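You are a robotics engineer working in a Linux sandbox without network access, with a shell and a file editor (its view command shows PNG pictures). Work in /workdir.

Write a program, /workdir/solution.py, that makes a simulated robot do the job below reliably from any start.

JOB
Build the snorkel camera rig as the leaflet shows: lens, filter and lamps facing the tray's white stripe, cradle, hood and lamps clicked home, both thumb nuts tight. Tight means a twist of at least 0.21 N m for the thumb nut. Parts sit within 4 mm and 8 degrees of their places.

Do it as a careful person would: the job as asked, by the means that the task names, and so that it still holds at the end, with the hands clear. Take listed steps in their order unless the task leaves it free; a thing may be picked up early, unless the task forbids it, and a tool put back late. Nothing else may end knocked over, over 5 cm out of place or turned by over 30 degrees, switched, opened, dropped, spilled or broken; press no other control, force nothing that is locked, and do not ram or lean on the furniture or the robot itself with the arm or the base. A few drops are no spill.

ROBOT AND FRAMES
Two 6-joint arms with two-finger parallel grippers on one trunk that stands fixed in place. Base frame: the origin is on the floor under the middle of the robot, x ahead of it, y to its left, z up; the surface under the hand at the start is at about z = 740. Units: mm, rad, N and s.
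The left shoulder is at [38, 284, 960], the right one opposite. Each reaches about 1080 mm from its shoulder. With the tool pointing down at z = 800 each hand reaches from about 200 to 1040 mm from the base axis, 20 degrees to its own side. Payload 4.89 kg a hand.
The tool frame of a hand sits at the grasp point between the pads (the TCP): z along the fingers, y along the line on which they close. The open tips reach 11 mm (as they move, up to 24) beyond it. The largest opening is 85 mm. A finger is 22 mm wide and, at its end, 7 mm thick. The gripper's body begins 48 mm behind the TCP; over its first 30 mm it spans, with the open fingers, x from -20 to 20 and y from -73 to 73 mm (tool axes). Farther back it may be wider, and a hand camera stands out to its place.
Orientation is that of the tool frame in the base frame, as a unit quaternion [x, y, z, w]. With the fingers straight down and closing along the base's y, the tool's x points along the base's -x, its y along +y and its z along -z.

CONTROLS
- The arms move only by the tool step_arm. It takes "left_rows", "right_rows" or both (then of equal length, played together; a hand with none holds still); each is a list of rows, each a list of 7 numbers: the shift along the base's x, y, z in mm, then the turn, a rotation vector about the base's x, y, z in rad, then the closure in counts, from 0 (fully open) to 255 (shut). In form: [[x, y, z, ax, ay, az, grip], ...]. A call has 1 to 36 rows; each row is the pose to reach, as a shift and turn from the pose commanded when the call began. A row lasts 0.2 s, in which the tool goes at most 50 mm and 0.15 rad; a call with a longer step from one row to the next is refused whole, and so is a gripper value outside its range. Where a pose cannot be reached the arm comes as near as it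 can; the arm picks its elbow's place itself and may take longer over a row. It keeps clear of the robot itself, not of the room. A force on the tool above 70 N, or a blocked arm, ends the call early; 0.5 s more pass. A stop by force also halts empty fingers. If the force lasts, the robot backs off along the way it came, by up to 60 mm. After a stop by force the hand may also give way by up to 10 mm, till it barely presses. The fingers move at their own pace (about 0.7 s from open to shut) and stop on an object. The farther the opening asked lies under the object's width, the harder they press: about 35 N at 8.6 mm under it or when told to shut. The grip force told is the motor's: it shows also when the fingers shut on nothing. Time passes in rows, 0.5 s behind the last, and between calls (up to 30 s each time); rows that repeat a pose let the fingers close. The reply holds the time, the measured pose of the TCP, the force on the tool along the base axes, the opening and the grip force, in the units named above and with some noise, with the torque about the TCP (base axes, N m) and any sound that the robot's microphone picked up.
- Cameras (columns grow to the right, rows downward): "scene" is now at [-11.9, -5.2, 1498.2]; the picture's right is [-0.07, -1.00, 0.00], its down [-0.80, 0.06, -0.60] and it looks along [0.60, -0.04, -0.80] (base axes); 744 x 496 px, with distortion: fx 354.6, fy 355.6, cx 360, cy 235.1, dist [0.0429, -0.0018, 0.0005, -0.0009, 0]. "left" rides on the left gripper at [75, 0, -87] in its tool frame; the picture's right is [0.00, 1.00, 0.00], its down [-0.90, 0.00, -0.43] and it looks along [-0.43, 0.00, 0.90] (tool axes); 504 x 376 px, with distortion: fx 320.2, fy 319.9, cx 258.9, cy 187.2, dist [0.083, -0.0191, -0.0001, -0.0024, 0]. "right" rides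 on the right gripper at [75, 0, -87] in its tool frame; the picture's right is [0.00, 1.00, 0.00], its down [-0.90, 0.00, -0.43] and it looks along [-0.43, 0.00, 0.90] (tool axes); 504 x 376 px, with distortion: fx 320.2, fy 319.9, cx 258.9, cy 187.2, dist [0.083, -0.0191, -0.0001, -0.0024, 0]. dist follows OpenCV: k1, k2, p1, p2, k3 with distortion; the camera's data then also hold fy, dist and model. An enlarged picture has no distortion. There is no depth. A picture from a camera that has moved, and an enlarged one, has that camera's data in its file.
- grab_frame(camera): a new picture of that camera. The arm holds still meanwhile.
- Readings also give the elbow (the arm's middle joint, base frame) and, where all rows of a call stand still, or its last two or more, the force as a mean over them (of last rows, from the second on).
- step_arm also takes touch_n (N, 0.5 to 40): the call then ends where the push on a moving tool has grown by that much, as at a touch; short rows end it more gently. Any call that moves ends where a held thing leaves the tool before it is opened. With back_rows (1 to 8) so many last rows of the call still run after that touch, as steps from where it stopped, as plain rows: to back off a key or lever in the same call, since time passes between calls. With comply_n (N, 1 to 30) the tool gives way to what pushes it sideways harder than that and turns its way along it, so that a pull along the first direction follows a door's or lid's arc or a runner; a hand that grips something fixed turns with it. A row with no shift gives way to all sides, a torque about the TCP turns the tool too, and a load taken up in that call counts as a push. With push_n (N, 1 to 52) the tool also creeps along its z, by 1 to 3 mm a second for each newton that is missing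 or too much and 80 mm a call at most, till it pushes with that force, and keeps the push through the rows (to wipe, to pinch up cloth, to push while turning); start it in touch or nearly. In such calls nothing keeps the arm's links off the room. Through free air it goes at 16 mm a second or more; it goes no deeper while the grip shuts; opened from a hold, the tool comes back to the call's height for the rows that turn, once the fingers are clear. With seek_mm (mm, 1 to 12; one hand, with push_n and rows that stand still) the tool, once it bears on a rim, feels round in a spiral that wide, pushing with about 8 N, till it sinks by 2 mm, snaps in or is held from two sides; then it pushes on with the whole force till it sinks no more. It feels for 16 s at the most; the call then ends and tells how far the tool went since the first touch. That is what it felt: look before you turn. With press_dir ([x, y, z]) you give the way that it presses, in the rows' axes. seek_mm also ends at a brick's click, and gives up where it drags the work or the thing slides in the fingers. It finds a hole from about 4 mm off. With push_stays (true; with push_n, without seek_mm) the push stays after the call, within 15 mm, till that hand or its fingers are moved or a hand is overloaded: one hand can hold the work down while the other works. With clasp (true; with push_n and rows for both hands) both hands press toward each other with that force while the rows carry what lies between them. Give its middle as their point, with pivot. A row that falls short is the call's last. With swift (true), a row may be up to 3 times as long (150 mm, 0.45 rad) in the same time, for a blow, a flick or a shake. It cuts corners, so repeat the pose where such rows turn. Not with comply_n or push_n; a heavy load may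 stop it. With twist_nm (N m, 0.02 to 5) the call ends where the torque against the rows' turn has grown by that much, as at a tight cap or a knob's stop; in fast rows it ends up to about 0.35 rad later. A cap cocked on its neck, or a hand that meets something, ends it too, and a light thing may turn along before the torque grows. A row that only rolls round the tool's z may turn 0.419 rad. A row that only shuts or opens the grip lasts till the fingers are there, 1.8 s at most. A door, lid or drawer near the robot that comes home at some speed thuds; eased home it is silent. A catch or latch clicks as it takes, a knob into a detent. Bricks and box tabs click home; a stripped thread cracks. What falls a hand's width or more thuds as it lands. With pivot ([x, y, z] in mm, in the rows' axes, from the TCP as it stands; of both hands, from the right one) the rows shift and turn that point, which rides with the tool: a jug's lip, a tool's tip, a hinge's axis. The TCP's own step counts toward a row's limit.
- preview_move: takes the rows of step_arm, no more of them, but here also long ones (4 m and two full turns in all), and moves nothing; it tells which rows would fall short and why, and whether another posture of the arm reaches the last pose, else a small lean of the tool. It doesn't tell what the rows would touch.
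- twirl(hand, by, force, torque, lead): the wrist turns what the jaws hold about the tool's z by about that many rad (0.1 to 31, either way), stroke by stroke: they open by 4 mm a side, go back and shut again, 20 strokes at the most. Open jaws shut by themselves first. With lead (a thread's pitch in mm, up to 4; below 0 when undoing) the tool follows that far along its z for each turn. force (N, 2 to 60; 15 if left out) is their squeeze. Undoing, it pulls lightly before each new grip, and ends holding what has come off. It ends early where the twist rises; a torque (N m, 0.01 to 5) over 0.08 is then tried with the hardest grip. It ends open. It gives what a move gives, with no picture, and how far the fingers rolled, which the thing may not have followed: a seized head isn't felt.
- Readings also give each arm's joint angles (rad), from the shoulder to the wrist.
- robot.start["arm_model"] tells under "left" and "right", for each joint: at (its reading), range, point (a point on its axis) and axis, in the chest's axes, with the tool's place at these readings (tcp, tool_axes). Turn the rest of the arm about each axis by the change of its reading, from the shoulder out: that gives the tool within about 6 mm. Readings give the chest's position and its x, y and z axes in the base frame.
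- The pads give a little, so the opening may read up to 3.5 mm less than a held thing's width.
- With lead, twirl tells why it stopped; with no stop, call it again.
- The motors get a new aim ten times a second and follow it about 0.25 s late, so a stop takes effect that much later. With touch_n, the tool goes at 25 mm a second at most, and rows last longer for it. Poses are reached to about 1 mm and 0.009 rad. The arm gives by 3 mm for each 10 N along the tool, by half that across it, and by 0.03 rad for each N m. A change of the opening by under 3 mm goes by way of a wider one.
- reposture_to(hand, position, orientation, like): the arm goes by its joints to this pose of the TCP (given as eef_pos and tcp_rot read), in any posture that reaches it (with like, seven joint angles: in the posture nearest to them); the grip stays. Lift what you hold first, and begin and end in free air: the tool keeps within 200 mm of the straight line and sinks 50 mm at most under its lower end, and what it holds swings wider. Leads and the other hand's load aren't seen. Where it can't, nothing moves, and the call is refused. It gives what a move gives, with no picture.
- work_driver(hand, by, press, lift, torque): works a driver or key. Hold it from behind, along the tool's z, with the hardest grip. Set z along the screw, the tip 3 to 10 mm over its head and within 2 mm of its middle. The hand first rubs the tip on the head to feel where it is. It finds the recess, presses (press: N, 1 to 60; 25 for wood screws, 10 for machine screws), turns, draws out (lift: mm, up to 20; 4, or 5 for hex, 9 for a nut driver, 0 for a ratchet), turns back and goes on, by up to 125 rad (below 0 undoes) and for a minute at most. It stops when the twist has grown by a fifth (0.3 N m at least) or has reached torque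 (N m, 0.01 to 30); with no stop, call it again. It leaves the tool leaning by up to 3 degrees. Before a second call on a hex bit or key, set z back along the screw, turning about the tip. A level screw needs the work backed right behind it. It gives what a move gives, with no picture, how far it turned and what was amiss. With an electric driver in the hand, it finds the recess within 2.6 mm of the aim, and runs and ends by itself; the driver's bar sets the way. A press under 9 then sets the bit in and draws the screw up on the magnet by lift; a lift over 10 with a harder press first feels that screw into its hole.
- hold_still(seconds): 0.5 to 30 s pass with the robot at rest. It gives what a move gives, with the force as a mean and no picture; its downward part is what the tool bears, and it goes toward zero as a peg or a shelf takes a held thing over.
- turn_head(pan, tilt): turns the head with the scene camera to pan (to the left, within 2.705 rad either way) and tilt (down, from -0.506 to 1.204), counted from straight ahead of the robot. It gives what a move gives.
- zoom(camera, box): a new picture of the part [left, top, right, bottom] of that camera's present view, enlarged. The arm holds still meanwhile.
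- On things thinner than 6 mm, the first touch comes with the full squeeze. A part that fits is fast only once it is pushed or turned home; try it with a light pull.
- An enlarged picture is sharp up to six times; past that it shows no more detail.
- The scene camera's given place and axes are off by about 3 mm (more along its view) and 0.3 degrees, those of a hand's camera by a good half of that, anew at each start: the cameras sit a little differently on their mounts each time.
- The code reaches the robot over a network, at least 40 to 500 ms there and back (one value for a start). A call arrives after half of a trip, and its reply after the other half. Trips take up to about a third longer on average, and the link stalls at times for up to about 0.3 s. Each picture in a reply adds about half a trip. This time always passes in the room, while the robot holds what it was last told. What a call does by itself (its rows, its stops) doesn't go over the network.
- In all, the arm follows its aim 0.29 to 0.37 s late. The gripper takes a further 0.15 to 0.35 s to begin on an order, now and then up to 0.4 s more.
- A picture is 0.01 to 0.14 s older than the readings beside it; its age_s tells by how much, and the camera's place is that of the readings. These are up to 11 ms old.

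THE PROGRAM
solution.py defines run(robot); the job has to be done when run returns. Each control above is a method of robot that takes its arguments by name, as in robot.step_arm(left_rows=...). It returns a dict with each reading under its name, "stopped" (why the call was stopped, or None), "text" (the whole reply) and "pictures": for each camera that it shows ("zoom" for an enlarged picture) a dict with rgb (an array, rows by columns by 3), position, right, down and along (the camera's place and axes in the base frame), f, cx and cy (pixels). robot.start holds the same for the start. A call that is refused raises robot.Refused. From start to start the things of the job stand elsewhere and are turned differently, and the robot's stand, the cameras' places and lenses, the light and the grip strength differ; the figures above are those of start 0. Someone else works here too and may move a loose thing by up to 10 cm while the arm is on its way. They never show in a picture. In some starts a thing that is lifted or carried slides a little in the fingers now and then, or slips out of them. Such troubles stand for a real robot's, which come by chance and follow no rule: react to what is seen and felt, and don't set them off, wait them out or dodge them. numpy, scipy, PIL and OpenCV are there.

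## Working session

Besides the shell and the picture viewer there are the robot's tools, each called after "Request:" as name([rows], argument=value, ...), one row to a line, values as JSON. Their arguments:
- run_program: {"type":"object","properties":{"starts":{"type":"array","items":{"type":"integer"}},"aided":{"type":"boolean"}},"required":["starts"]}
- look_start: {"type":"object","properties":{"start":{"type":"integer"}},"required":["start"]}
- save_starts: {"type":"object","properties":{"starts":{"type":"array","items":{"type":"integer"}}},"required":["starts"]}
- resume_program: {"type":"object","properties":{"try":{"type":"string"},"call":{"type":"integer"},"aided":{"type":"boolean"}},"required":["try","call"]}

Start 0 reads:
clock: 0.0
left_eef_pos: [613.4, 197.0, 1002.5]
left_tcp_rot: [0.0, 1.0, 0.0, 0.0]
left_ft_force: [0.4, 0.2, 0.4]
left_ft_torque: [-0.01, -0.01, -0.01]
left_gripper_width: 85.0
left_grip_force: 0.0
left_joint angles: [0.157, 0.262, 0.0, 1.635, 1.897, 1.571, 0.157]
left_elbow: [168.2, 396.2, 1367.2]
right_eef_pos: [706.4, -306.1, 1007.0]
right_tcp_rot: [0.0, 1.0, 0.0, 0.0]
right_ft_force: [0.8, 0.2, -0.3]
right_ft_torque: [0.0, 0.01, 0.02]
right_gripper_width: 85.4
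right_grip_force: 0.1
right_joint angles: [-0.031, 0.396, 0.0, 1.44, 1.838, 1.571, -0.031]
right_elbow: [222.8, -417.7, 1351.6]
chest position: [-0.1, 0.1, 960.0]
chest axes: [[1.0, 0.0004, 0.0], [-0.0004, 1.0, 0.0], [0.0, 0.0, 1.0]]
head pan, tilt: [-0.07, 0.923]
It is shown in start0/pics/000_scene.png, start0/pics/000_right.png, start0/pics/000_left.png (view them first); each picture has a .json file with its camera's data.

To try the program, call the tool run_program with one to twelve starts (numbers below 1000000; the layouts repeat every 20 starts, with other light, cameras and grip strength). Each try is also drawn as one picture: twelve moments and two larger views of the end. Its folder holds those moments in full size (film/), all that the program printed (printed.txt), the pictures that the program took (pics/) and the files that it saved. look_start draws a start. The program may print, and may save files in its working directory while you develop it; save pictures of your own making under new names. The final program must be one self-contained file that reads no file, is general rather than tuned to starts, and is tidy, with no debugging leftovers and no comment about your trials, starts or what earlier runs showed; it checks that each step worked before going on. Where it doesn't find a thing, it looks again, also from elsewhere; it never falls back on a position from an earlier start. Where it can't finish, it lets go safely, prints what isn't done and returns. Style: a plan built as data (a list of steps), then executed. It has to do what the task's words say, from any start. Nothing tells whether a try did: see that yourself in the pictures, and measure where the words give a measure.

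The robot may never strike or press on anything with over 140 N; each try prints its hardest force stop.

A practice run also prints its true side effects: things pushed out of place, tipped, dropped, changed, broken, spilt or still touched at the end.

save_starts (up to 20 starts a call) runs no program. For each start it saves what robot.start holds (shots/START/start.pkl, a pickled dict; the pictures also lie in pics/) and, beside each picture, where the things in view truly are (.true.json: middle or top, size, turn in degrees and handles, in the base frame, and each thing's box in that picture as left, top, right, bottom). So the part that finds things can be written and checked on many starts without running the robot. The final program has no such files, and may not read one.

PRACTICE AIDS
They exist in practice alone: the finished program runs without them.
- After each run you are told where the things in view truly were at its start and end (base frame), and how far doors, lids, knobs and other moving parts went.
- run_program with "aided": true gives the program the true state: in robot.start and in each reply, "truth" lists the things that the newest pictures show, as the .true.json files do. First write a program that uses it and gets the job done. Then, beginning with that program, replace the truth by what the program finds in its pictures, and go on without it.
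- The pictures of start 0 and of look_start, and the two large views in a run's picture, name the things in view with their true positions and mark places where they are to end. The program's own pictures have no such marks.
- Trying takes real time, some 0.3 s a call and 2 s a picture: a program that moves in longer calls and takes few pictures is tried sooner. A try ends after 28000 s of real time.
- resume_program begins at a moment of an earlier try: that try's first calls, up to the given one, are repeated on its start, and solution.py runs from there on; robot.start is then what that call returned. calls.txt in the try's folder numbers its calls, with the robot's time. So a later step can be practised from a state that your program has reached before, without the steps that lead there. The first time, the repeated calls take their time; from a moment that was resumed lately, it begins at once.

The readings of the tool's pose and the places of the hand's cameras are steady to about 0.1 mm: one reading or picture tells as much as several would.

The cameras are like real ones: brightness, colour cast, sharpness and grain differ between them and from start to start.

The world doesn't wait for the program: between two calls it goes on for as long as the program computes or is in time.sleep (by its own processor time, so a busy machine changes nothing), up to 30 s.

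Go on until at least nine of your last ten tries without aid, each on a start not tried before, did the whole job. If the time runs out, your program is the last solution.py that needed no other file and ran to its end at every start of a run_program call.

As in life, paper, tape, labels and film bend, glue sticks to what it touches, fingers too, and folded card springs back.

```bash
cd /workdir; ls -laR . | head -50; cat start0/pics/*.json; nproc; free -g; python3 -V
```

```text
.:
total 16
drwxr-xr-x  4 agent agent 4096 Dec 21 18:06 .
drwxr-xr-x 22 root  root  4096 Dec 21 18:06 ..
drwxr-xr-x  2 agent agent 4096 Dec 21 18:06 pics
drwxr-xr-x  3 agent agent 4096 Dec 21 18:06 start0

./pics:
total 8
drwxr-xr-x 2 agent agent 4096 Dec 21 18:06 .
drwxr-xr-x 4 agent agent 4096 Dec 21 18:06 ..

./start0:
total 12
drwxr-xr-x 3 agent agent 4096 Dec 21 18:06 .
drwxr-xr-x 4 agent agent 4096 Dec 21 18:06 ..
drwxr-xr-x 2 agent agent 4096 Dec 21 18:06 pics

./start0/pics:
total 884
drwxr-xr-x 2 agent agent   4096 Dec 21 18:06 .
drwxr-xr-x 3 agent agent   4096 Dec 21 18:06 ..
-rw-r--r-- 1 agent agent    271 Jan  1  1970 000_left.json
-rw-r--r-- 1 agent agent 221040 Jan  1  1970 000_left.png
-rw-r--r-- 1 agent agent    273 Jan  1  1970 000_right.json
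-rw-r--r-- 1 agent agent 218780 Jan  1  1970 000_right.png
-rw-r--r-- 1 agent agent    274 Jan  1  1970 000_scene.json
-rw-r--r-- 1 agent agent 440153 Jan  1  1970 000_scene.png
{"position": [538.7, 196.5, 1090.0], "right": [-0.0012, 1.0, 0.0006], "down": [0.9029, 0.0009, 0.4299], "along": [0.4299, 0.001, -0.9029], "f": 320.2, "cx": 258.9, "cy": 187.2, "fy": 319.9, "dist": [0.083, -0.0191, -0.0001, -0.0024, 0], "model": "radial", "age_s": 0.051}{"position": [630.5, -305.9, 1095.3], "right": [-0.0013, 1.0, 0.0008], "down": [0.9027, 0.0008, 0.4301], "along": [0.4301, 0.0013, -0.9027], "f": 320.2, "cx": 258.9, "cy": 187.2, "fy": 319.9, "dist": [0.083, -0.0191, -0.0001, -0.0024, 0], "model": "radial", "age_s": 0.026}{"position": [-11.9, -5.2, 1498.2], "right": [-0.0691, -0.9976, 0.0], "down": [-0.796, 0.0551, -0.6027], "along": [0.6013, -0.0416, -0.7979], "f": 354.6, "cx": 360.0, "cy": 235.1, "fy": 355.6, "dist": [0.0429, -0.0018, 0.0005, -0.0009, 0], "model": "radial", "age_s": 0.044}2
               total        used        free      shared  buff/cache   available
Mem:               3           0           3           0           0           3
Swap:              0           0           0
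Python 3.13.15
```

View /workdir/start0/pics/000_scene.png

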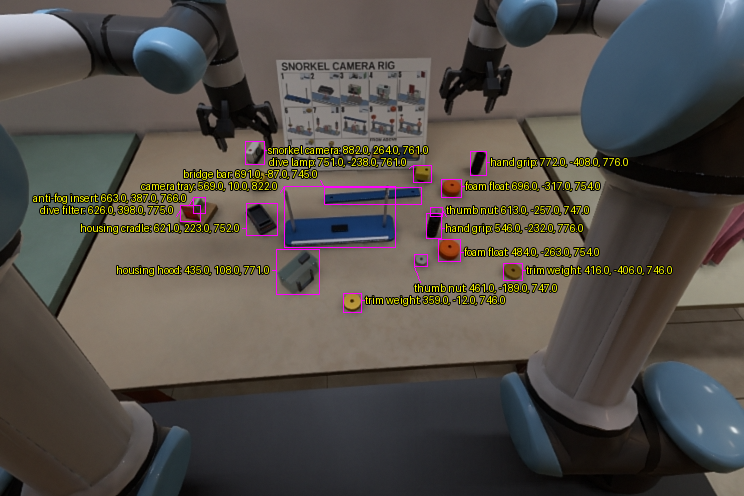

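View /workdir/start0/pics/000_right.png

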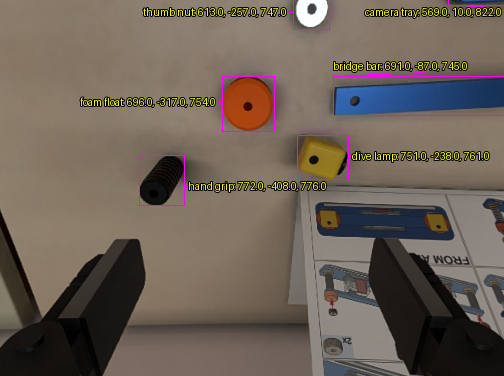

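View /workdir/start0/pics/000_left.png

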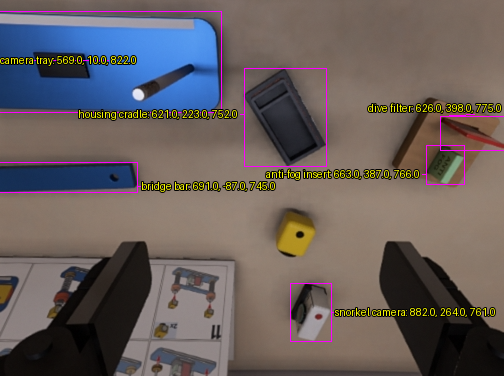

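Request:
save_starts(starts=[0,1,2,3,4,5,6,7,8,9,10,11,12,13,14,15,16,17,18,19])

```text
shots/0: start.pkl, pics/000_scene.true.json, pics/000_right.true.json, pics/000_left.true.json
shots/1: start.pkl, pics/000_scene.true.json, pics/000_right.true.json, pics/000_left.true.json
shots/2: start.pkl, pics/000_scene.true.json, pics/000_right.true.json, pics/000_left.true.json
shots/3: start.pkl, pics/000_scene.true.json, pics/000_right.true.json, pics/000_left.true.json
shots/4: start.pkl, pics/000_scene.true.json, pics/000_right.true.json, pics/000_left.true.json
shots/5: start.pkl, pics/000_scene.true.json, pics/000_right.true.json, pics/000_left.true.json
shots/6: start.pkl, pics/000_scene.true.json, pics/000_right.true.json, pics/000_left.true.json
shots/7: start.pkl, pics/000_scene.true.json, pics/000_right.true.json, pics/000_left.true.json
shots/8: start.pkl, pics/000_scene.true.json, pics/000_right.true.json, pics/000_left.true.json
shots/9: start.pkl, pics/000_scene.true.json, pics/000_right.true.json, pics/000_left.true.json
shots/10: start.pkl, pics/000_scene.true.json, pics/000_right.true.json, pics/000_left.true.json
shots/11: start.pkl, pics/000_scene.true.json, pics/000_right.true.json, pics/000_left.true.json
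shots/12: start.pkl, pics/000_scene.true.json, pics/000_right.true.json, pics/000_left.true.json
shots/13: start.pkl, pics/000_scene.true.json, pics/000_right.true.json, pics/000_left.true.json
shots/14: start.pkl, pics/000_scene.true.json, pics/000_right.true.json, pics/000_left.true.json
shots/15: start.pkl, pics/000_scene.true.json, pics/000_right.true.json, pics/000_left.true.json
shots/16: start.pkl, pics/000_scene.true.json, pics/000_right.true.json, pics/000_left.true.json
shots/17: start.pkl, pics/000_scene.true.json, pics/000_right.true.json, pics/000_left.true.json
shots/18: start.pkl, pics/000_scene.true.json, pics/000_right.true.json, pics/000_left.true.json
shots/19: start.pkl, pics/000_scene.true.json, pics/000_right.true.json, pics/000_left.true.json
```

```bash
cd /workdir; cat > solution.py <<'EOF'
import numpy as np, pickle
from PIL import Image
def run(robot):
    print({k:(v if k not in('pictures',) else None) for k,v in robot.start.items()})
    def z(name, box):
        r = robot.zoom(camera='scene', box=box)
        p = r['pictures']['zoom']
        print(name, p['rgb'].shape, {k:v for k,v in p.items() if k!='rgb'})
        Image.fromarray(p['rgb']).save(name+'.png')
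    z('leaf', [265,50,445,170])
    z('leaf_a', [272,65,362,125])
    z('leaf_b', [348,65,438,125])
    z('leaf_c', [272,100,362,160])
    z('leaf_d', [348,100,438,160])
    z('tray', [270,170,420,270])
    z('stand', [165,180,285,260])
    z('hood', [260,235,380,315])
    z('right1', [400,140,520,220])
    z('right2', [400,200,530,290])
    z('cam', [220,125,300,180])
EOF
```

```text
(no output)
```

Request:
run_program(starts=[0], aided=true)

```text
start 0: the program ran to its end; ended at 6 s after 11 calls; force stops 0; side effects: none; picture: runs/002_start0/film.png
truly, at the start (base frame, mm): camera tray middle [569.0, 10.0, 822.0], turned -90.0 degrees; snorkel camera middle [882.0, 264.0, 761.0], turned -18.0 degrees; anti-fog insert middle [663.0, 387.0, 766.0], turned -107.0 degrees; dive filter middle [626.0, 398.0, 775.0], turned -107.0 degrees; bridge bar middle [691.0, -87.0, 745.0], turned -88.0 degrees; trim weight middle [416.0, -406.0, 746.0], turned -162.0 degrees; hand grip middle [772.0, -408.0, 776.0], turned 144.0 degrees; foam float middle [484.0, -263.0, 754.0], turned -165.0 degrees; trim weight middle [359.0, -12.0, 746.0], turned 68.0 degrees; hand grip middle [546.0, -232.0, 776.0], turned -2.0 degrees; foam float middle [696.0, -317.0, 754.0], turned 93.0 degrees; housing cradle middle [621.0, 223.0, 752.0], turned -148.0 degrees; housing hood middle [435.0, 108.0, 771.0], turned -44.0 degrees; thumb nut middle [461.0, -189.0, 747.0], turned -73.0 degrees; dive lamp middle [751.0, -238.0, 761.0], turned 163.0 degrees; thumb nut middle [613.0, -257.0, 747.0], turned 23.0 degrees
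truly, at the end (base frame, mm): camera tray middle [569.0, 10.0, 822.0], turned -90.0 degrees; snorkel camera middle [882.0, 264.0, 761.0], turned -18.0 degrees; anti-fog insert middle [663.0, 387.0, 766.0], turned -107.0 degrees; dive filter middle [626.0, 398.0, 775.0], turned -107.0 degrees; bridge bar middle [691.0, -87.0, 745.0], turned -88.0 degrees; trim weight middle [416.0, -406.0, 746.0], turned -162.0 degrees; hand grip middle [772.0, -408.0, 776.0], turned 144.0 degrees; foam float middle [484.0, -263.0, 754.0], turned -165.0 degrees; trim weight middle [359.0, -12.0, 746.0], turned 68.0 degrees; hand grip middle [546.0, -232.0, 776.0], turned -2.0 degrees; foam float middle [696.0, -317.0, 754.0], turned 93.0 degrees; housing cradle middle [621.0, 223.0, 752.0], turned -148.0 degrees; housing hood middle [435.0, 108.0, 771.0], turned -44.0 degrees; thumb nut middle [461.0, -189.0, 747.0], turned -73.0 degrees; dive lamp middle [751.0, -238.0, 761.0], turned 163.0 degrees; thumb nut middle [613.0, -257.0, 747.0], turned 23.0 degrees
, 1498.2]), 'right': array([-0.0695, -0.9976,  0.    ]), 'down': array([-0.796 ,  0.0554, -0.6027]), 'along': array([ 0.6013, -0.0419, -0.798 ]), 'f': 2949.6, 'cx': 726.9, 'cy': 1403.2, 'age_s': 0.04}
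leaf_b (500, 744, 3) {'position': array([ -11.9,   -5.2, 1498.2]), 'right': array([-0.0695, -0.9976,  0.    ]), 'down': array([-0.796 ,  0.0554, -0.6027]), 'along': array([ 0.6013, -0.0419, -0.7979]), 'f': 2944.2, 'cx': 99.2, 'cy': 1401.1, 'age_s': 0.039}
leaf_c (500, 744, 3) {'position': array([ -11.9,   -5.2, 1498.2]), 'right': array([-0.0695, -0.9976,  0.    ]), 'down': array([-0.796 ,  0.0554, -0.6027]), 'along': array([ 0.6013, -0.0419, -0.7979]), 'f': 2944.2, 'cx': 726.9, 'cy': 1115.7, 'age_s': 0.026}
leaf_d (500, 744, 3) {'position': array([ -11.9,   -5.2, 1498.2]), 'right': array([-0.0695, -0.9976,  0.    ]), 'down': array([-0.796 ,  0.0554, -0.6027]), 'along': array([ 0.6013, -0.0419, -0.7979]), 'f': 2941.5, 'cx': 99.1, 'cy': 1115.0, 'age_s': 0.035}
tray (500, 744, 3) {'position': array([ -11.9,   -5.2, 1498.2]), 'right': array([-0.0695, -0.9976,  0.    ]), 'down': array([-0.796 ,  0.0554, -0.6027]), 'along': array([ 0.6013, -0.0419, -0.7979]), 'f': 1763.0, 'cx': 445.8, 'cy': 324.6, 'age_s': 0.045}
stand (500, 744, 3) {'position': array([ -11.9,   -5.2, 1498.2]), 'right': array([-0.0695, -0.9976,  0.    ]), 'down': array([-0.796 ,  0.0554, -0.6027]), 'along': array([ 0.6013, -0.0419, -0.7979]), 'f': 2230.5, 'cx': 1211.7, 'cy': 344.6, 'age_s': 0.031}
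hood (500, 744, 3) {'position': array([ -11.9,   -5.2, 1498.2]), 'right': array([-0.0695, -0.9976,  0.    ]), 'down': array([-0.796 ,  0.0554, -0.6027]), 'along': array([ 0.6013, -0.0419, -0.7979]), 'f': 2206.1, 'cx': 619.6, 'cy': 3.1, 'age_s': 0.051}
right1 (500, 744, 3) {'position': array([ -11.9,   -5.2, 1498.2]), 'right': array([-0.0695, -0.9976,  0.    ]), 'down': array([-0.796 ,  0.0554, -0.6027]), 'along': array([ 0.6013, -0.0419, -0.7979]), 'f': 2218.3, 'cx': -249.7, 'cy': 592.6, 'age_s': 0.037}
right2 (500, 744, 3) {'position': array([ -11.9,   -5.2, 1498.2]), 'right': array([-0.0695, -0.9976,  0.    ]), 'down': array([-0.796 ,  0.0554, -0.6027]), 'along': array([ 0.6013, -0.0419, -0.7979]), 'f': 1979.7, 'cx': -210.2, 'cy': 195.2, 'age_s': 0.034}
cam (500, 744, 3) {'position': array([ -11.9,   -5.2, 1498.2]), 'right': array([-0.0695, -0.9976,  0.    ]), 'down': array([-0.796 ,  0.0554, -0.6027]), 'along': array([ 0.6013, -0.0419, -0.7979]), 'f': 3242.3, 'cx': 1279.2, 'cy': 998.9, 'age_s': 0.053}
```

```bash
cd /workdir; ls -R runs | head -60; cat runs/002_start0/printed.txt | head -c 9000; echo; cat shots/0/pics/000_scene.true.json
```

```text
runs:
002_start0

runs/002_start0:
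calls.txt
cam.png
film
film.png
hood.png
leaf.png
leaf_a.png
leaf_b.png
leaf_c.png
leaf_d.png
pics
printed.txt
right1.png
right2.png
solution.py
stand.png
tray.png

runs/002_start0/film:
00_0s.png
01_0s.png
02_0s.png
03_6s.png
04_6s.png
05_6s.png
06_6s.png
07_6s.png
08_6s.png
09_6s.png
10_6s.png
11_6s.png

runs/002_start0/pics:
000_left.json
000_left.png
000_right.json
000_right.png
000_scene.json
000_scene.png
001_zoom.json
001_zoom.png
002_zoom.json
002_zoom.png
003_zoom.json
003_zoom.png
004_zoom.json
004_zoom.png
005_zoom.json
005_zoom.png
006_zoom.json
006_zoom.png
007_zoom.json
007_zoom.png
008_zoom.json
008_zoom.png
009_zoom.json
{'stopped': None, 'text': 'clock: 0.0\nleft_eef_pos: [613.4, 197.0, 1002.5]\nleft_tcp_rot: [0.0, 1.0, 0.0, 0.0]\nleft_ft_force: [0.4, 0.2, 0.4]\nleft_ft_torque: [-0.01, -0.01, -0.01]\nleft_gripper_width: 85.0\nleft_grip_force: 0.0\nleft_joint angles: [0.157, 0.262, 0.0, 1.635, 1.897, 1.571, 0.157]\nleft_elbow: [168.2, 396.2, 1367.2]\nright_eef_pos: [706.4, -306.1, 1007.0]\nright_tcp_rot: [0.0, 1.0, 0.0, 0.0]\nright_ft_force: [0.8, 0.2, -0.3]\nright_ft_torque: [0.0, 0.01, 0.02]\nright_gripper_width: 85.4\nright_grip_force: 0.1\nright_joint angles: [-0.031, 0.396, 0.0, 1.44, 1.838, 1.571, -0.031]\nright_elbow: [222.8, -417.7, 1351.6]\nchest position: [-0.1, 0.1, 960.0]\nchest axes: [[1.0, 0.0004, 0.0], [-0.0004, 1.0, 0.0], [0.0, 0.0, 1.0]]\nhead pan, tilt: [-0.07, 0.923]', 'clock': 0.0, 'left_eef_pos': [613.4, 197.0, 1002.5], 'left_tcp_rot': [0.0, 1.0, 0.0, 0.0], 'left_ft_force': [0.4, 0.2, 0.4], 'left_ft_torque': [-0.01, -0.01, -0.01], 'left_gripper_width': 85.0, 'left_grip_force': 0.0, 'left_joint angles': [0.157, 0.262, 0.0, 1.635, 1.897, 1.571, 0.157], 'left_elbow': [168.2, 396.2, 1367.2], 'right_eef_pos': [706.4, -306.1, 1007.0], 'right_tcp_rot':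 [0.0, 1.0, 0.0, 0.0], 'right_ft_force': [0.8, 0.2, -0.3], 'right_ft_torque': [0.0, 0.01, 0.02], 'right_gripper_width': 85.4, 'right_grip_force': 0.1, 'right_joint angles': [-0.031, 0.396, 0.0, 1.44, 1.838, 1.571, -0.031], 'right_elbow': [222.8, -417.7, 1351.6], 'chest position': [-0.1, 0.1, 960.0], 'chest axes': [[1.0, 0.0004, 0.0], [-0.0004, 1.0, 0.0], [0.0, 0.0, 1.0]], 'head pan, tilt': [-0.07, 0.923], 'truth': [{'name': 'camera tray', 'centre': [569.0, 10.0, 822.0], 'size': [290.0, 84.0, 164.0], 'yaw': -90.0, 'tilt': 0, 'foot_top_z': [740.0, 904.0]}, {'name': 'snorkel camera', 'centre': [882.0, 264.0, 761.0], 'size': [59.0, 31.0, 42.0], 'yaw': -18.0, 'tilt': 0, 'foot_top_z': [740.0, 782.0]}, {'name': 'anti-fog insert', 'centre': [663.0, 387.0, 766.0], 'size': [8.0, 31.0, 40.0], 'yaw': -107.0, 'tilt': 0, 'foot_top_z': [746.0, 786.0]}, {'name': 'dive filter', 'centre': [626.0, 398.0, 775.0], 'size': [39.0, 3.0, 58.0], 'yaw': -107.0, 'tilt': 3, 'foot_top_z': [746.0, 804.0]}, {'name': 'bridge bar', 'centre': [691.0, -87.0, 745.0], 'size': [276.0, 28.0, 10.0], 'yaw': -88.0, 'tilt': 0, 'foot_top_z': [740.0, 750.0]}, {'name': 'trim weight', 'centre': [416.0, -406.0, 746.0], 'size': [42.0, 40.0, 12.0], 'yaw': -162.0, 'tilt': 0, 'foot_top_z': [740.0, 752.0]}, {'name': 'hand grip', 'centre': [772.0, -408.0, 776.0], 'size': [29.0, 28.0, 72.0], 'yaw': 144.0, 'tilt': 0, 'foot_top_z': [740.0, 812.0]}, {'name': 'foam float', 'centre': [484.0, -263.0, 754.0], 'size': [52.0, 49.0, 28.0], 'yaw': -165.0, 'tilt': 0, 'foot_top_z': [740.0, 768.0]}, {'name': 'trim weight', 'centre': [359.0, -12.0, 746.0], 'size': [42.0, 40.0, 12.0], 'yaw': 68.0, 'tilt': 0, 'foot_top_z': [740.0, 752.0]}, {'name': 'hand grip', 'centre': [546.0, -232.0, 776.0], 'size': [29.0, 28.0, 72.0], 'yaw': -2.0, 'tilt':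 0, 'foot_top_z': [740.0, 812.0]}, {'name': 'foam float', 'centre': [696.0, -317.0, 754.0], 'size': [52.0, 49.0, 28.0], 'yaw': 93.0, 'tilt': 0, 'foot_top_z': [740.0, 768.0]}, {'name': 'housing cradle', 'centre': [621.0, 223.0, 752.0], 'size': [92.0, 49.0, 24.0], 'yaw': -148.0, 'tilt': 0, 'foot_top_z': [740.0, 764.0]}, {'name': 'housing hood', 'centre': [435.0, 108.0, 771.0], 'size': [90.0, 55.0, 62.0], 'yaw': -44.0, 'tilt': 0, 'foot_top_z': [740.0, 802.0]}, {'name': 'thumb nut', 'centre': [461.0, -189.0, 747.0], 'size': [30.0, 29.0, 14.0], 'yaw': -73.0, 'tilt': 0, 'foot_top_z': [740.0, 754.0]}, {'name': 'dive lamp', 'centre': [751.0, -238.0, 761.0], 'size': [36.0, 46.0, 43.0], 'yaw': 163.0, 'tilt': 0, 'foot_top_z': [740.0, 783.0]}, {'name': 'thumb nut', 'centre': [613.0, -257.0, 747.0], 'size': [30.0, 29.0, 14.0], 'yaw': 23.0, 'tilt': 0, 'foot_top_z': [740.0, 754.0]}], 'pictures': None, 'arm_model': {'left': {'at': [0.15708, 0.26267, 0.0, 1.63485, 1.89752, 1.5708, 0.15743], 'range': [[-2.96706, 2.96706], [-1.65806, 1.95477], [0.0, 0.0], [0.03491, 2.86234], [-1.15192, 4.76475], [-2.96706, 2.96706], [-3.05433, 3.05433]], 'point': [[60.0, 420.0, 0.0], [38.4, 283.7, 0.0], [38.4, 283.7, 0.0], [167.9, 395.8, 410.4], [534.6, 337.8, 284.7], [514.7, 212.3, 284.7], [613.5, 196.7, 184.7]], 'axis': [[0.0, 0.0, -1.0], [0.1564, 0.9877, 0.0], [0.0, 0.0, 0.0], [0.1564, 0.9877, 0.0], [-0.1564, -0.9877, 0.0], [0.9877, -0.1564, 0.0], [0.0, 0.0001, 1.0]], 'slides': [False, False, False, False, False, False, False], 'tcp': [613.5, 196.7, 42.6], 'tool_axes': [[-1.0, -0.0004, 0.0], [-0.0004, 1.0, -0.0001], [0.0, -0.0001, -1.0]]}, 'right': {'at': [-0.03142, 0.39654, 0.0, 1.44042, 1.83713, 1.57097, -0.03194], 'range': [[-2.96706, 2.96706], [-1.65806, 1.95477], [0.0, 0.0], [0.03491, 2.86234], [-1.15192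, 4.76475], [-2.96706, 2.96706], [-3.05433, 3.05433]], 'point': [[60.0, -420.0, 0.0], [64.4, -282.1, 0.0], [64.4, -282.1, 0.0], [224.3, -418.2, 392.0], [602.3, -430.1, 288.9], [606.3, -303.1, 288.9], [706.2, -306.3, 188.9]], 'axis': [[0.0, 0.0, 1.0], [0.0315, 0.9995, 0.0], [0.0, 0.0, 0.0], [0.0315, 0.9995, 0.0], [-0.0315, -0.9995, 0.0], [-0.9995, 0.0315, -0.0001], [0.0001, -0.0002, -1.0]], 'slides': [False, False, False, False, False, False, False], 'tcp': [706.2, -306.3, 46.9], 'tool_axes': [[-1.0, -0.0004, -0.0001], [-0.0004, 1.0, -0.0002], [0.0001, -0.0002, -1.0]]}}}
leaf (500, 744, 3) {'position': array([ -12. ,   -5.2, 1498.2]), 'right': array([-0.0695, -0.9976,  0.    ]), 'down': array([-0.796 ,  0.0555, -0.6027]), 'along': array([ 0.6013, -0.0419, -0.7979]), 'f': 1471.4, 'cx': 392.1, 'cy': 763.1, 'age_s': 0.027}
leaf_a (500, 744, 3) {'position': array([ -11.9,   -5.2, 1498.2]), 'right': array([-0.0695, -0.9976,  0.    ]), 'down': array([-0.796 ,  0.0554, -0.6027]), 'along': array([ 0.6013, -0.0419, -0.798 ]), 'f': 2949.6, 'cx': 726.9, 'cy': 1403.2, 'age_s': 0.04}
leaf_b (500, 744, 3) {'position': array([ -11.9,   -5.2, 1498.2]), 'right': array([-0.0695, -0.9976,  0.    ]), 'down': array([-0.796 ,  0.0554, -0.6027]), 'along': array([ 0.6013, -0.0419, -0.7979]), 'f': 2944.2, 'cx': 99.2, 'cy': 1401.1, 'age_s': 0.039}
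leaf_c (500, 744, 3) {'position': array([ -11.9,   -5.2, 1498.2]), 'right': array([-0.0695, -0.9976,  0.    ]), 'down': array([-0.796 ,  0.0554, -0.6027]), 'along': array([ 0.6013, -0.0419, -0.7979]), 'f': 2944.2, 'cx': 726.9, 'cy': 1115.7, 'age_s': 0.026}
leaf_d (500, 744, 3) {'position': array([ -11.9,   -5.2, 1498.2]), 'right': array([-0.0695, -0.9976,  0.    ]), 'down': array([-0.796 ,  0.0554, -0.6027]), 'along': array([ 0.6013, -0.0419, -0.7979]), 'f': 2941.5, 'cx': 99.1, 'cy': 1115.0, 'age_s': 0.035}
tray (500, 744, 3) {'position': array([ -11.9,   -5.2, 1498.2]), 'right': array([-0.0695, -0.9976,  0.    ]), 'down': array([-0.796 ,  0.0554, -0.6027]), 'along': array([ 0.6013, -0.0419, -0.7979]), 'f': 1763.0, 'cx': 445.8, 'cy': 324.6, 'age_s': 0.045}
stand (500, 744, 3) {'position': array([ -11.9,   -5.2, 1498.2]), 'right': array([-0.0695, -0.9976,  0.    ]), 'down': array([-0.796 ,  0.0554, -0.6027]), 'along': array([ 0.6013, -0.0419, -0.7979]), 'f': 2230.5, 'cx': 1211.7, 'cy': 344.6, 'age_s': 0.031}
hood (500, 744, 3) {'position': array([ -11.9,   -5.2, 1498.2]), 'right': array([-0.0695, -0.9976,  0.    ]), 'down': array([-0.796 ,  0.0554, -0.6027]), 'along': array([ 0.6013, -0.0419, -0.7979]), 'f': 2206.1, 'cx': 619.6, 'cy': 3.1, 'age_s': 0.051}
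right1 (500, 744, 3) {'position': array([ -11.9,   -5.2, 1498.2]), 'right': array([-0.0695, -0.9976,  0.    ]), 'down': array([-0.796 ,  0.0554, -0.6027]), 'along': array([ 0.6013, -0.0419, -0.7979]), 'f': 2218.3, 'cx': -249.7, 'cy': 592.6, 'age_s': 0.037}
right2 (500, 744, 3) {'position': array([ -11.9,   -5.2, 1498.2]), 'right': array([-0.0695, -0.9976,  0.    ]), 'down': array([-0.796 ,  0.0554, -0.6027]), 'along': array([ 0.6013, -0.0419, -0.7979]), 'f': 1979.7, 'cx': -210.2, 'cy': 195.2, 'age_s': 0.034}
cam (500, 744, 3) {'position': array([ -11.9,   -5.2, 1498.2]), 'right': array([-0.0695, -0.9976,  0.    ]), 'down': array([-0.796 ,  0.0554, -0.6027]), 'along': array([ 0.6013, -0.0419, -0.7979]), 'f': 3242.3, 'cx': 1279.2, 'cy': 998.9, 'age_s': 0.053}

{"time_s": 0.0, "things": [{"name": "camera tray", "centre": [569.0, 10.0, 822.0], "size": [290.0, 84.0, 164.0], "yaw": -90.0, "tilt": 0, "foot_top_z": [740.0, 904.0], "box": [284, 186, 395, 247]}, {"name": "snorkel camera", "centre": [882.0, 264.0, 761.0], "size": [59.0, 31.0, 42.0], "yaw": -18.0, "tilt": 0, "foot_top_z": [740.0, 782.0], "box": [245, 141, 264, 164]}, {"name": "anti-fog insert", "centre": [663.0, 387.0, 766.0], "size": [8.0, 31.0, 40.0], "yaw": -107.0, "tilt": 0, "foot_top_z": [746.0, 786.0], "box": [193, 197, 205, 213]}, {"name": "dive filter", "centre": [626.0, 398.0, 775.0], "size": [39.0, 3.0, 58.0], "yaw": -107.0, "tilt": 3, "foot_top_z": [746.0, 804.0], "box": [180, 205, 200, 221]}, {"name": "bridge bar", "centre": [691.0, -87.0, 745.0], "size": [276.0, 28.0, 10.0], "yaw": -88.0, "tilt": 0, "foot_top_z": [740.0, 750.0], "box": [324, 187, 421, 204]}, {"name": "trim weight", "centre": [416.0, -406.0, 746.0], "size": [42.0, 40.0, 12.0], "yaw": -162.0, "tilt": 0, "foot_top_z": [740.0, 752.0], "box":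 [503, 263, 522, 280]}, {"name": "hand grip", "centre": [772.0, -408.0, 776.0], "size": [29.0, 28.0, 72.0], "yaw": 144.0, "tilt": 0, "foot_top_z": [740.0, 812.0], "box": [470, 151, 486, 175]}, {"name": "foam float", "centre": [484.0, -263.0, 754.0], "size": [52.0, 49.0, 28.0], "yaw": -165.0, "tilt": 0, "foot_top_z": [740.0, 768.0], "box": [438, 239, 460, 261]}, {"name": "trim weight", "centre": [359.0, -12.0, 746.0], "size": [42.0, 40.0, 12.0], "yaw": 68.0, "tilt": 0, "foot_top_z": [740.0, 752.0], "box": [343, 293, 361, 312]}, {"name": "hand grip", "centre": [546.0, -232.0, 776.0], "size": [29.0, 28.0, 72.0], "yaw": -2.0, "tilt": 0, "foot_top_z": [740.0, 812.0], "box": [426, 213, 441, 238]}, {"name": "foam float", "centre": [696.0, -317.0, 754.0], "size": [52.0, 49.0, 28.0], "yaw": 93.0, "tilt": 0, "foot_top_z": [740.0, 768.0], "box": [441, 179, 461, 197]}, {"name": "housing cradle", "centre": [621.0, 223.0, 752.0], "size": [92.0, 49.0, 24.0], "yaw": -148.0, "tilt": 0, "foot_top_z": [740.0, 764.0], "box": [246, 203, 277, 235]}, {"name": "housing hood", "centre": [435.0, 108.0, 771.0], "size": [90.0, 55.0, 62.0], "yaw": -44.0, "tilt": 0, "foot_top_z": [740.0, 802.0], "box": [276, 249, 319, 294]}, {"name": "thumb nut", "centre": [461.0, -189.0, 747.0], "size": [30.0, 29.0, 14.0], "yaw": -73.0, "tilt": 0, "foot_top_z": [740.0, 754.0], "box": [414, 254, 427, 266]}, {"name": "dive lamp", "centre": [751.0, -238.0, 761.0], "size": [36.0, 46.0, 43.0], "yaw": 163.0, "tilt": 0, "foot_top_z": [740.0, 783.0], "box": [413, 165, 431, 182]}, {"name": "thumb nut", "centre": [613.0, -257.0, 747.0], "size": [30.0, 29.0, 14.0], "yaw": 23.0, "tilt": 0, "foot_top_z": [740.0, 754.0], "box": [430, 207, 442, 216]}]}
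```

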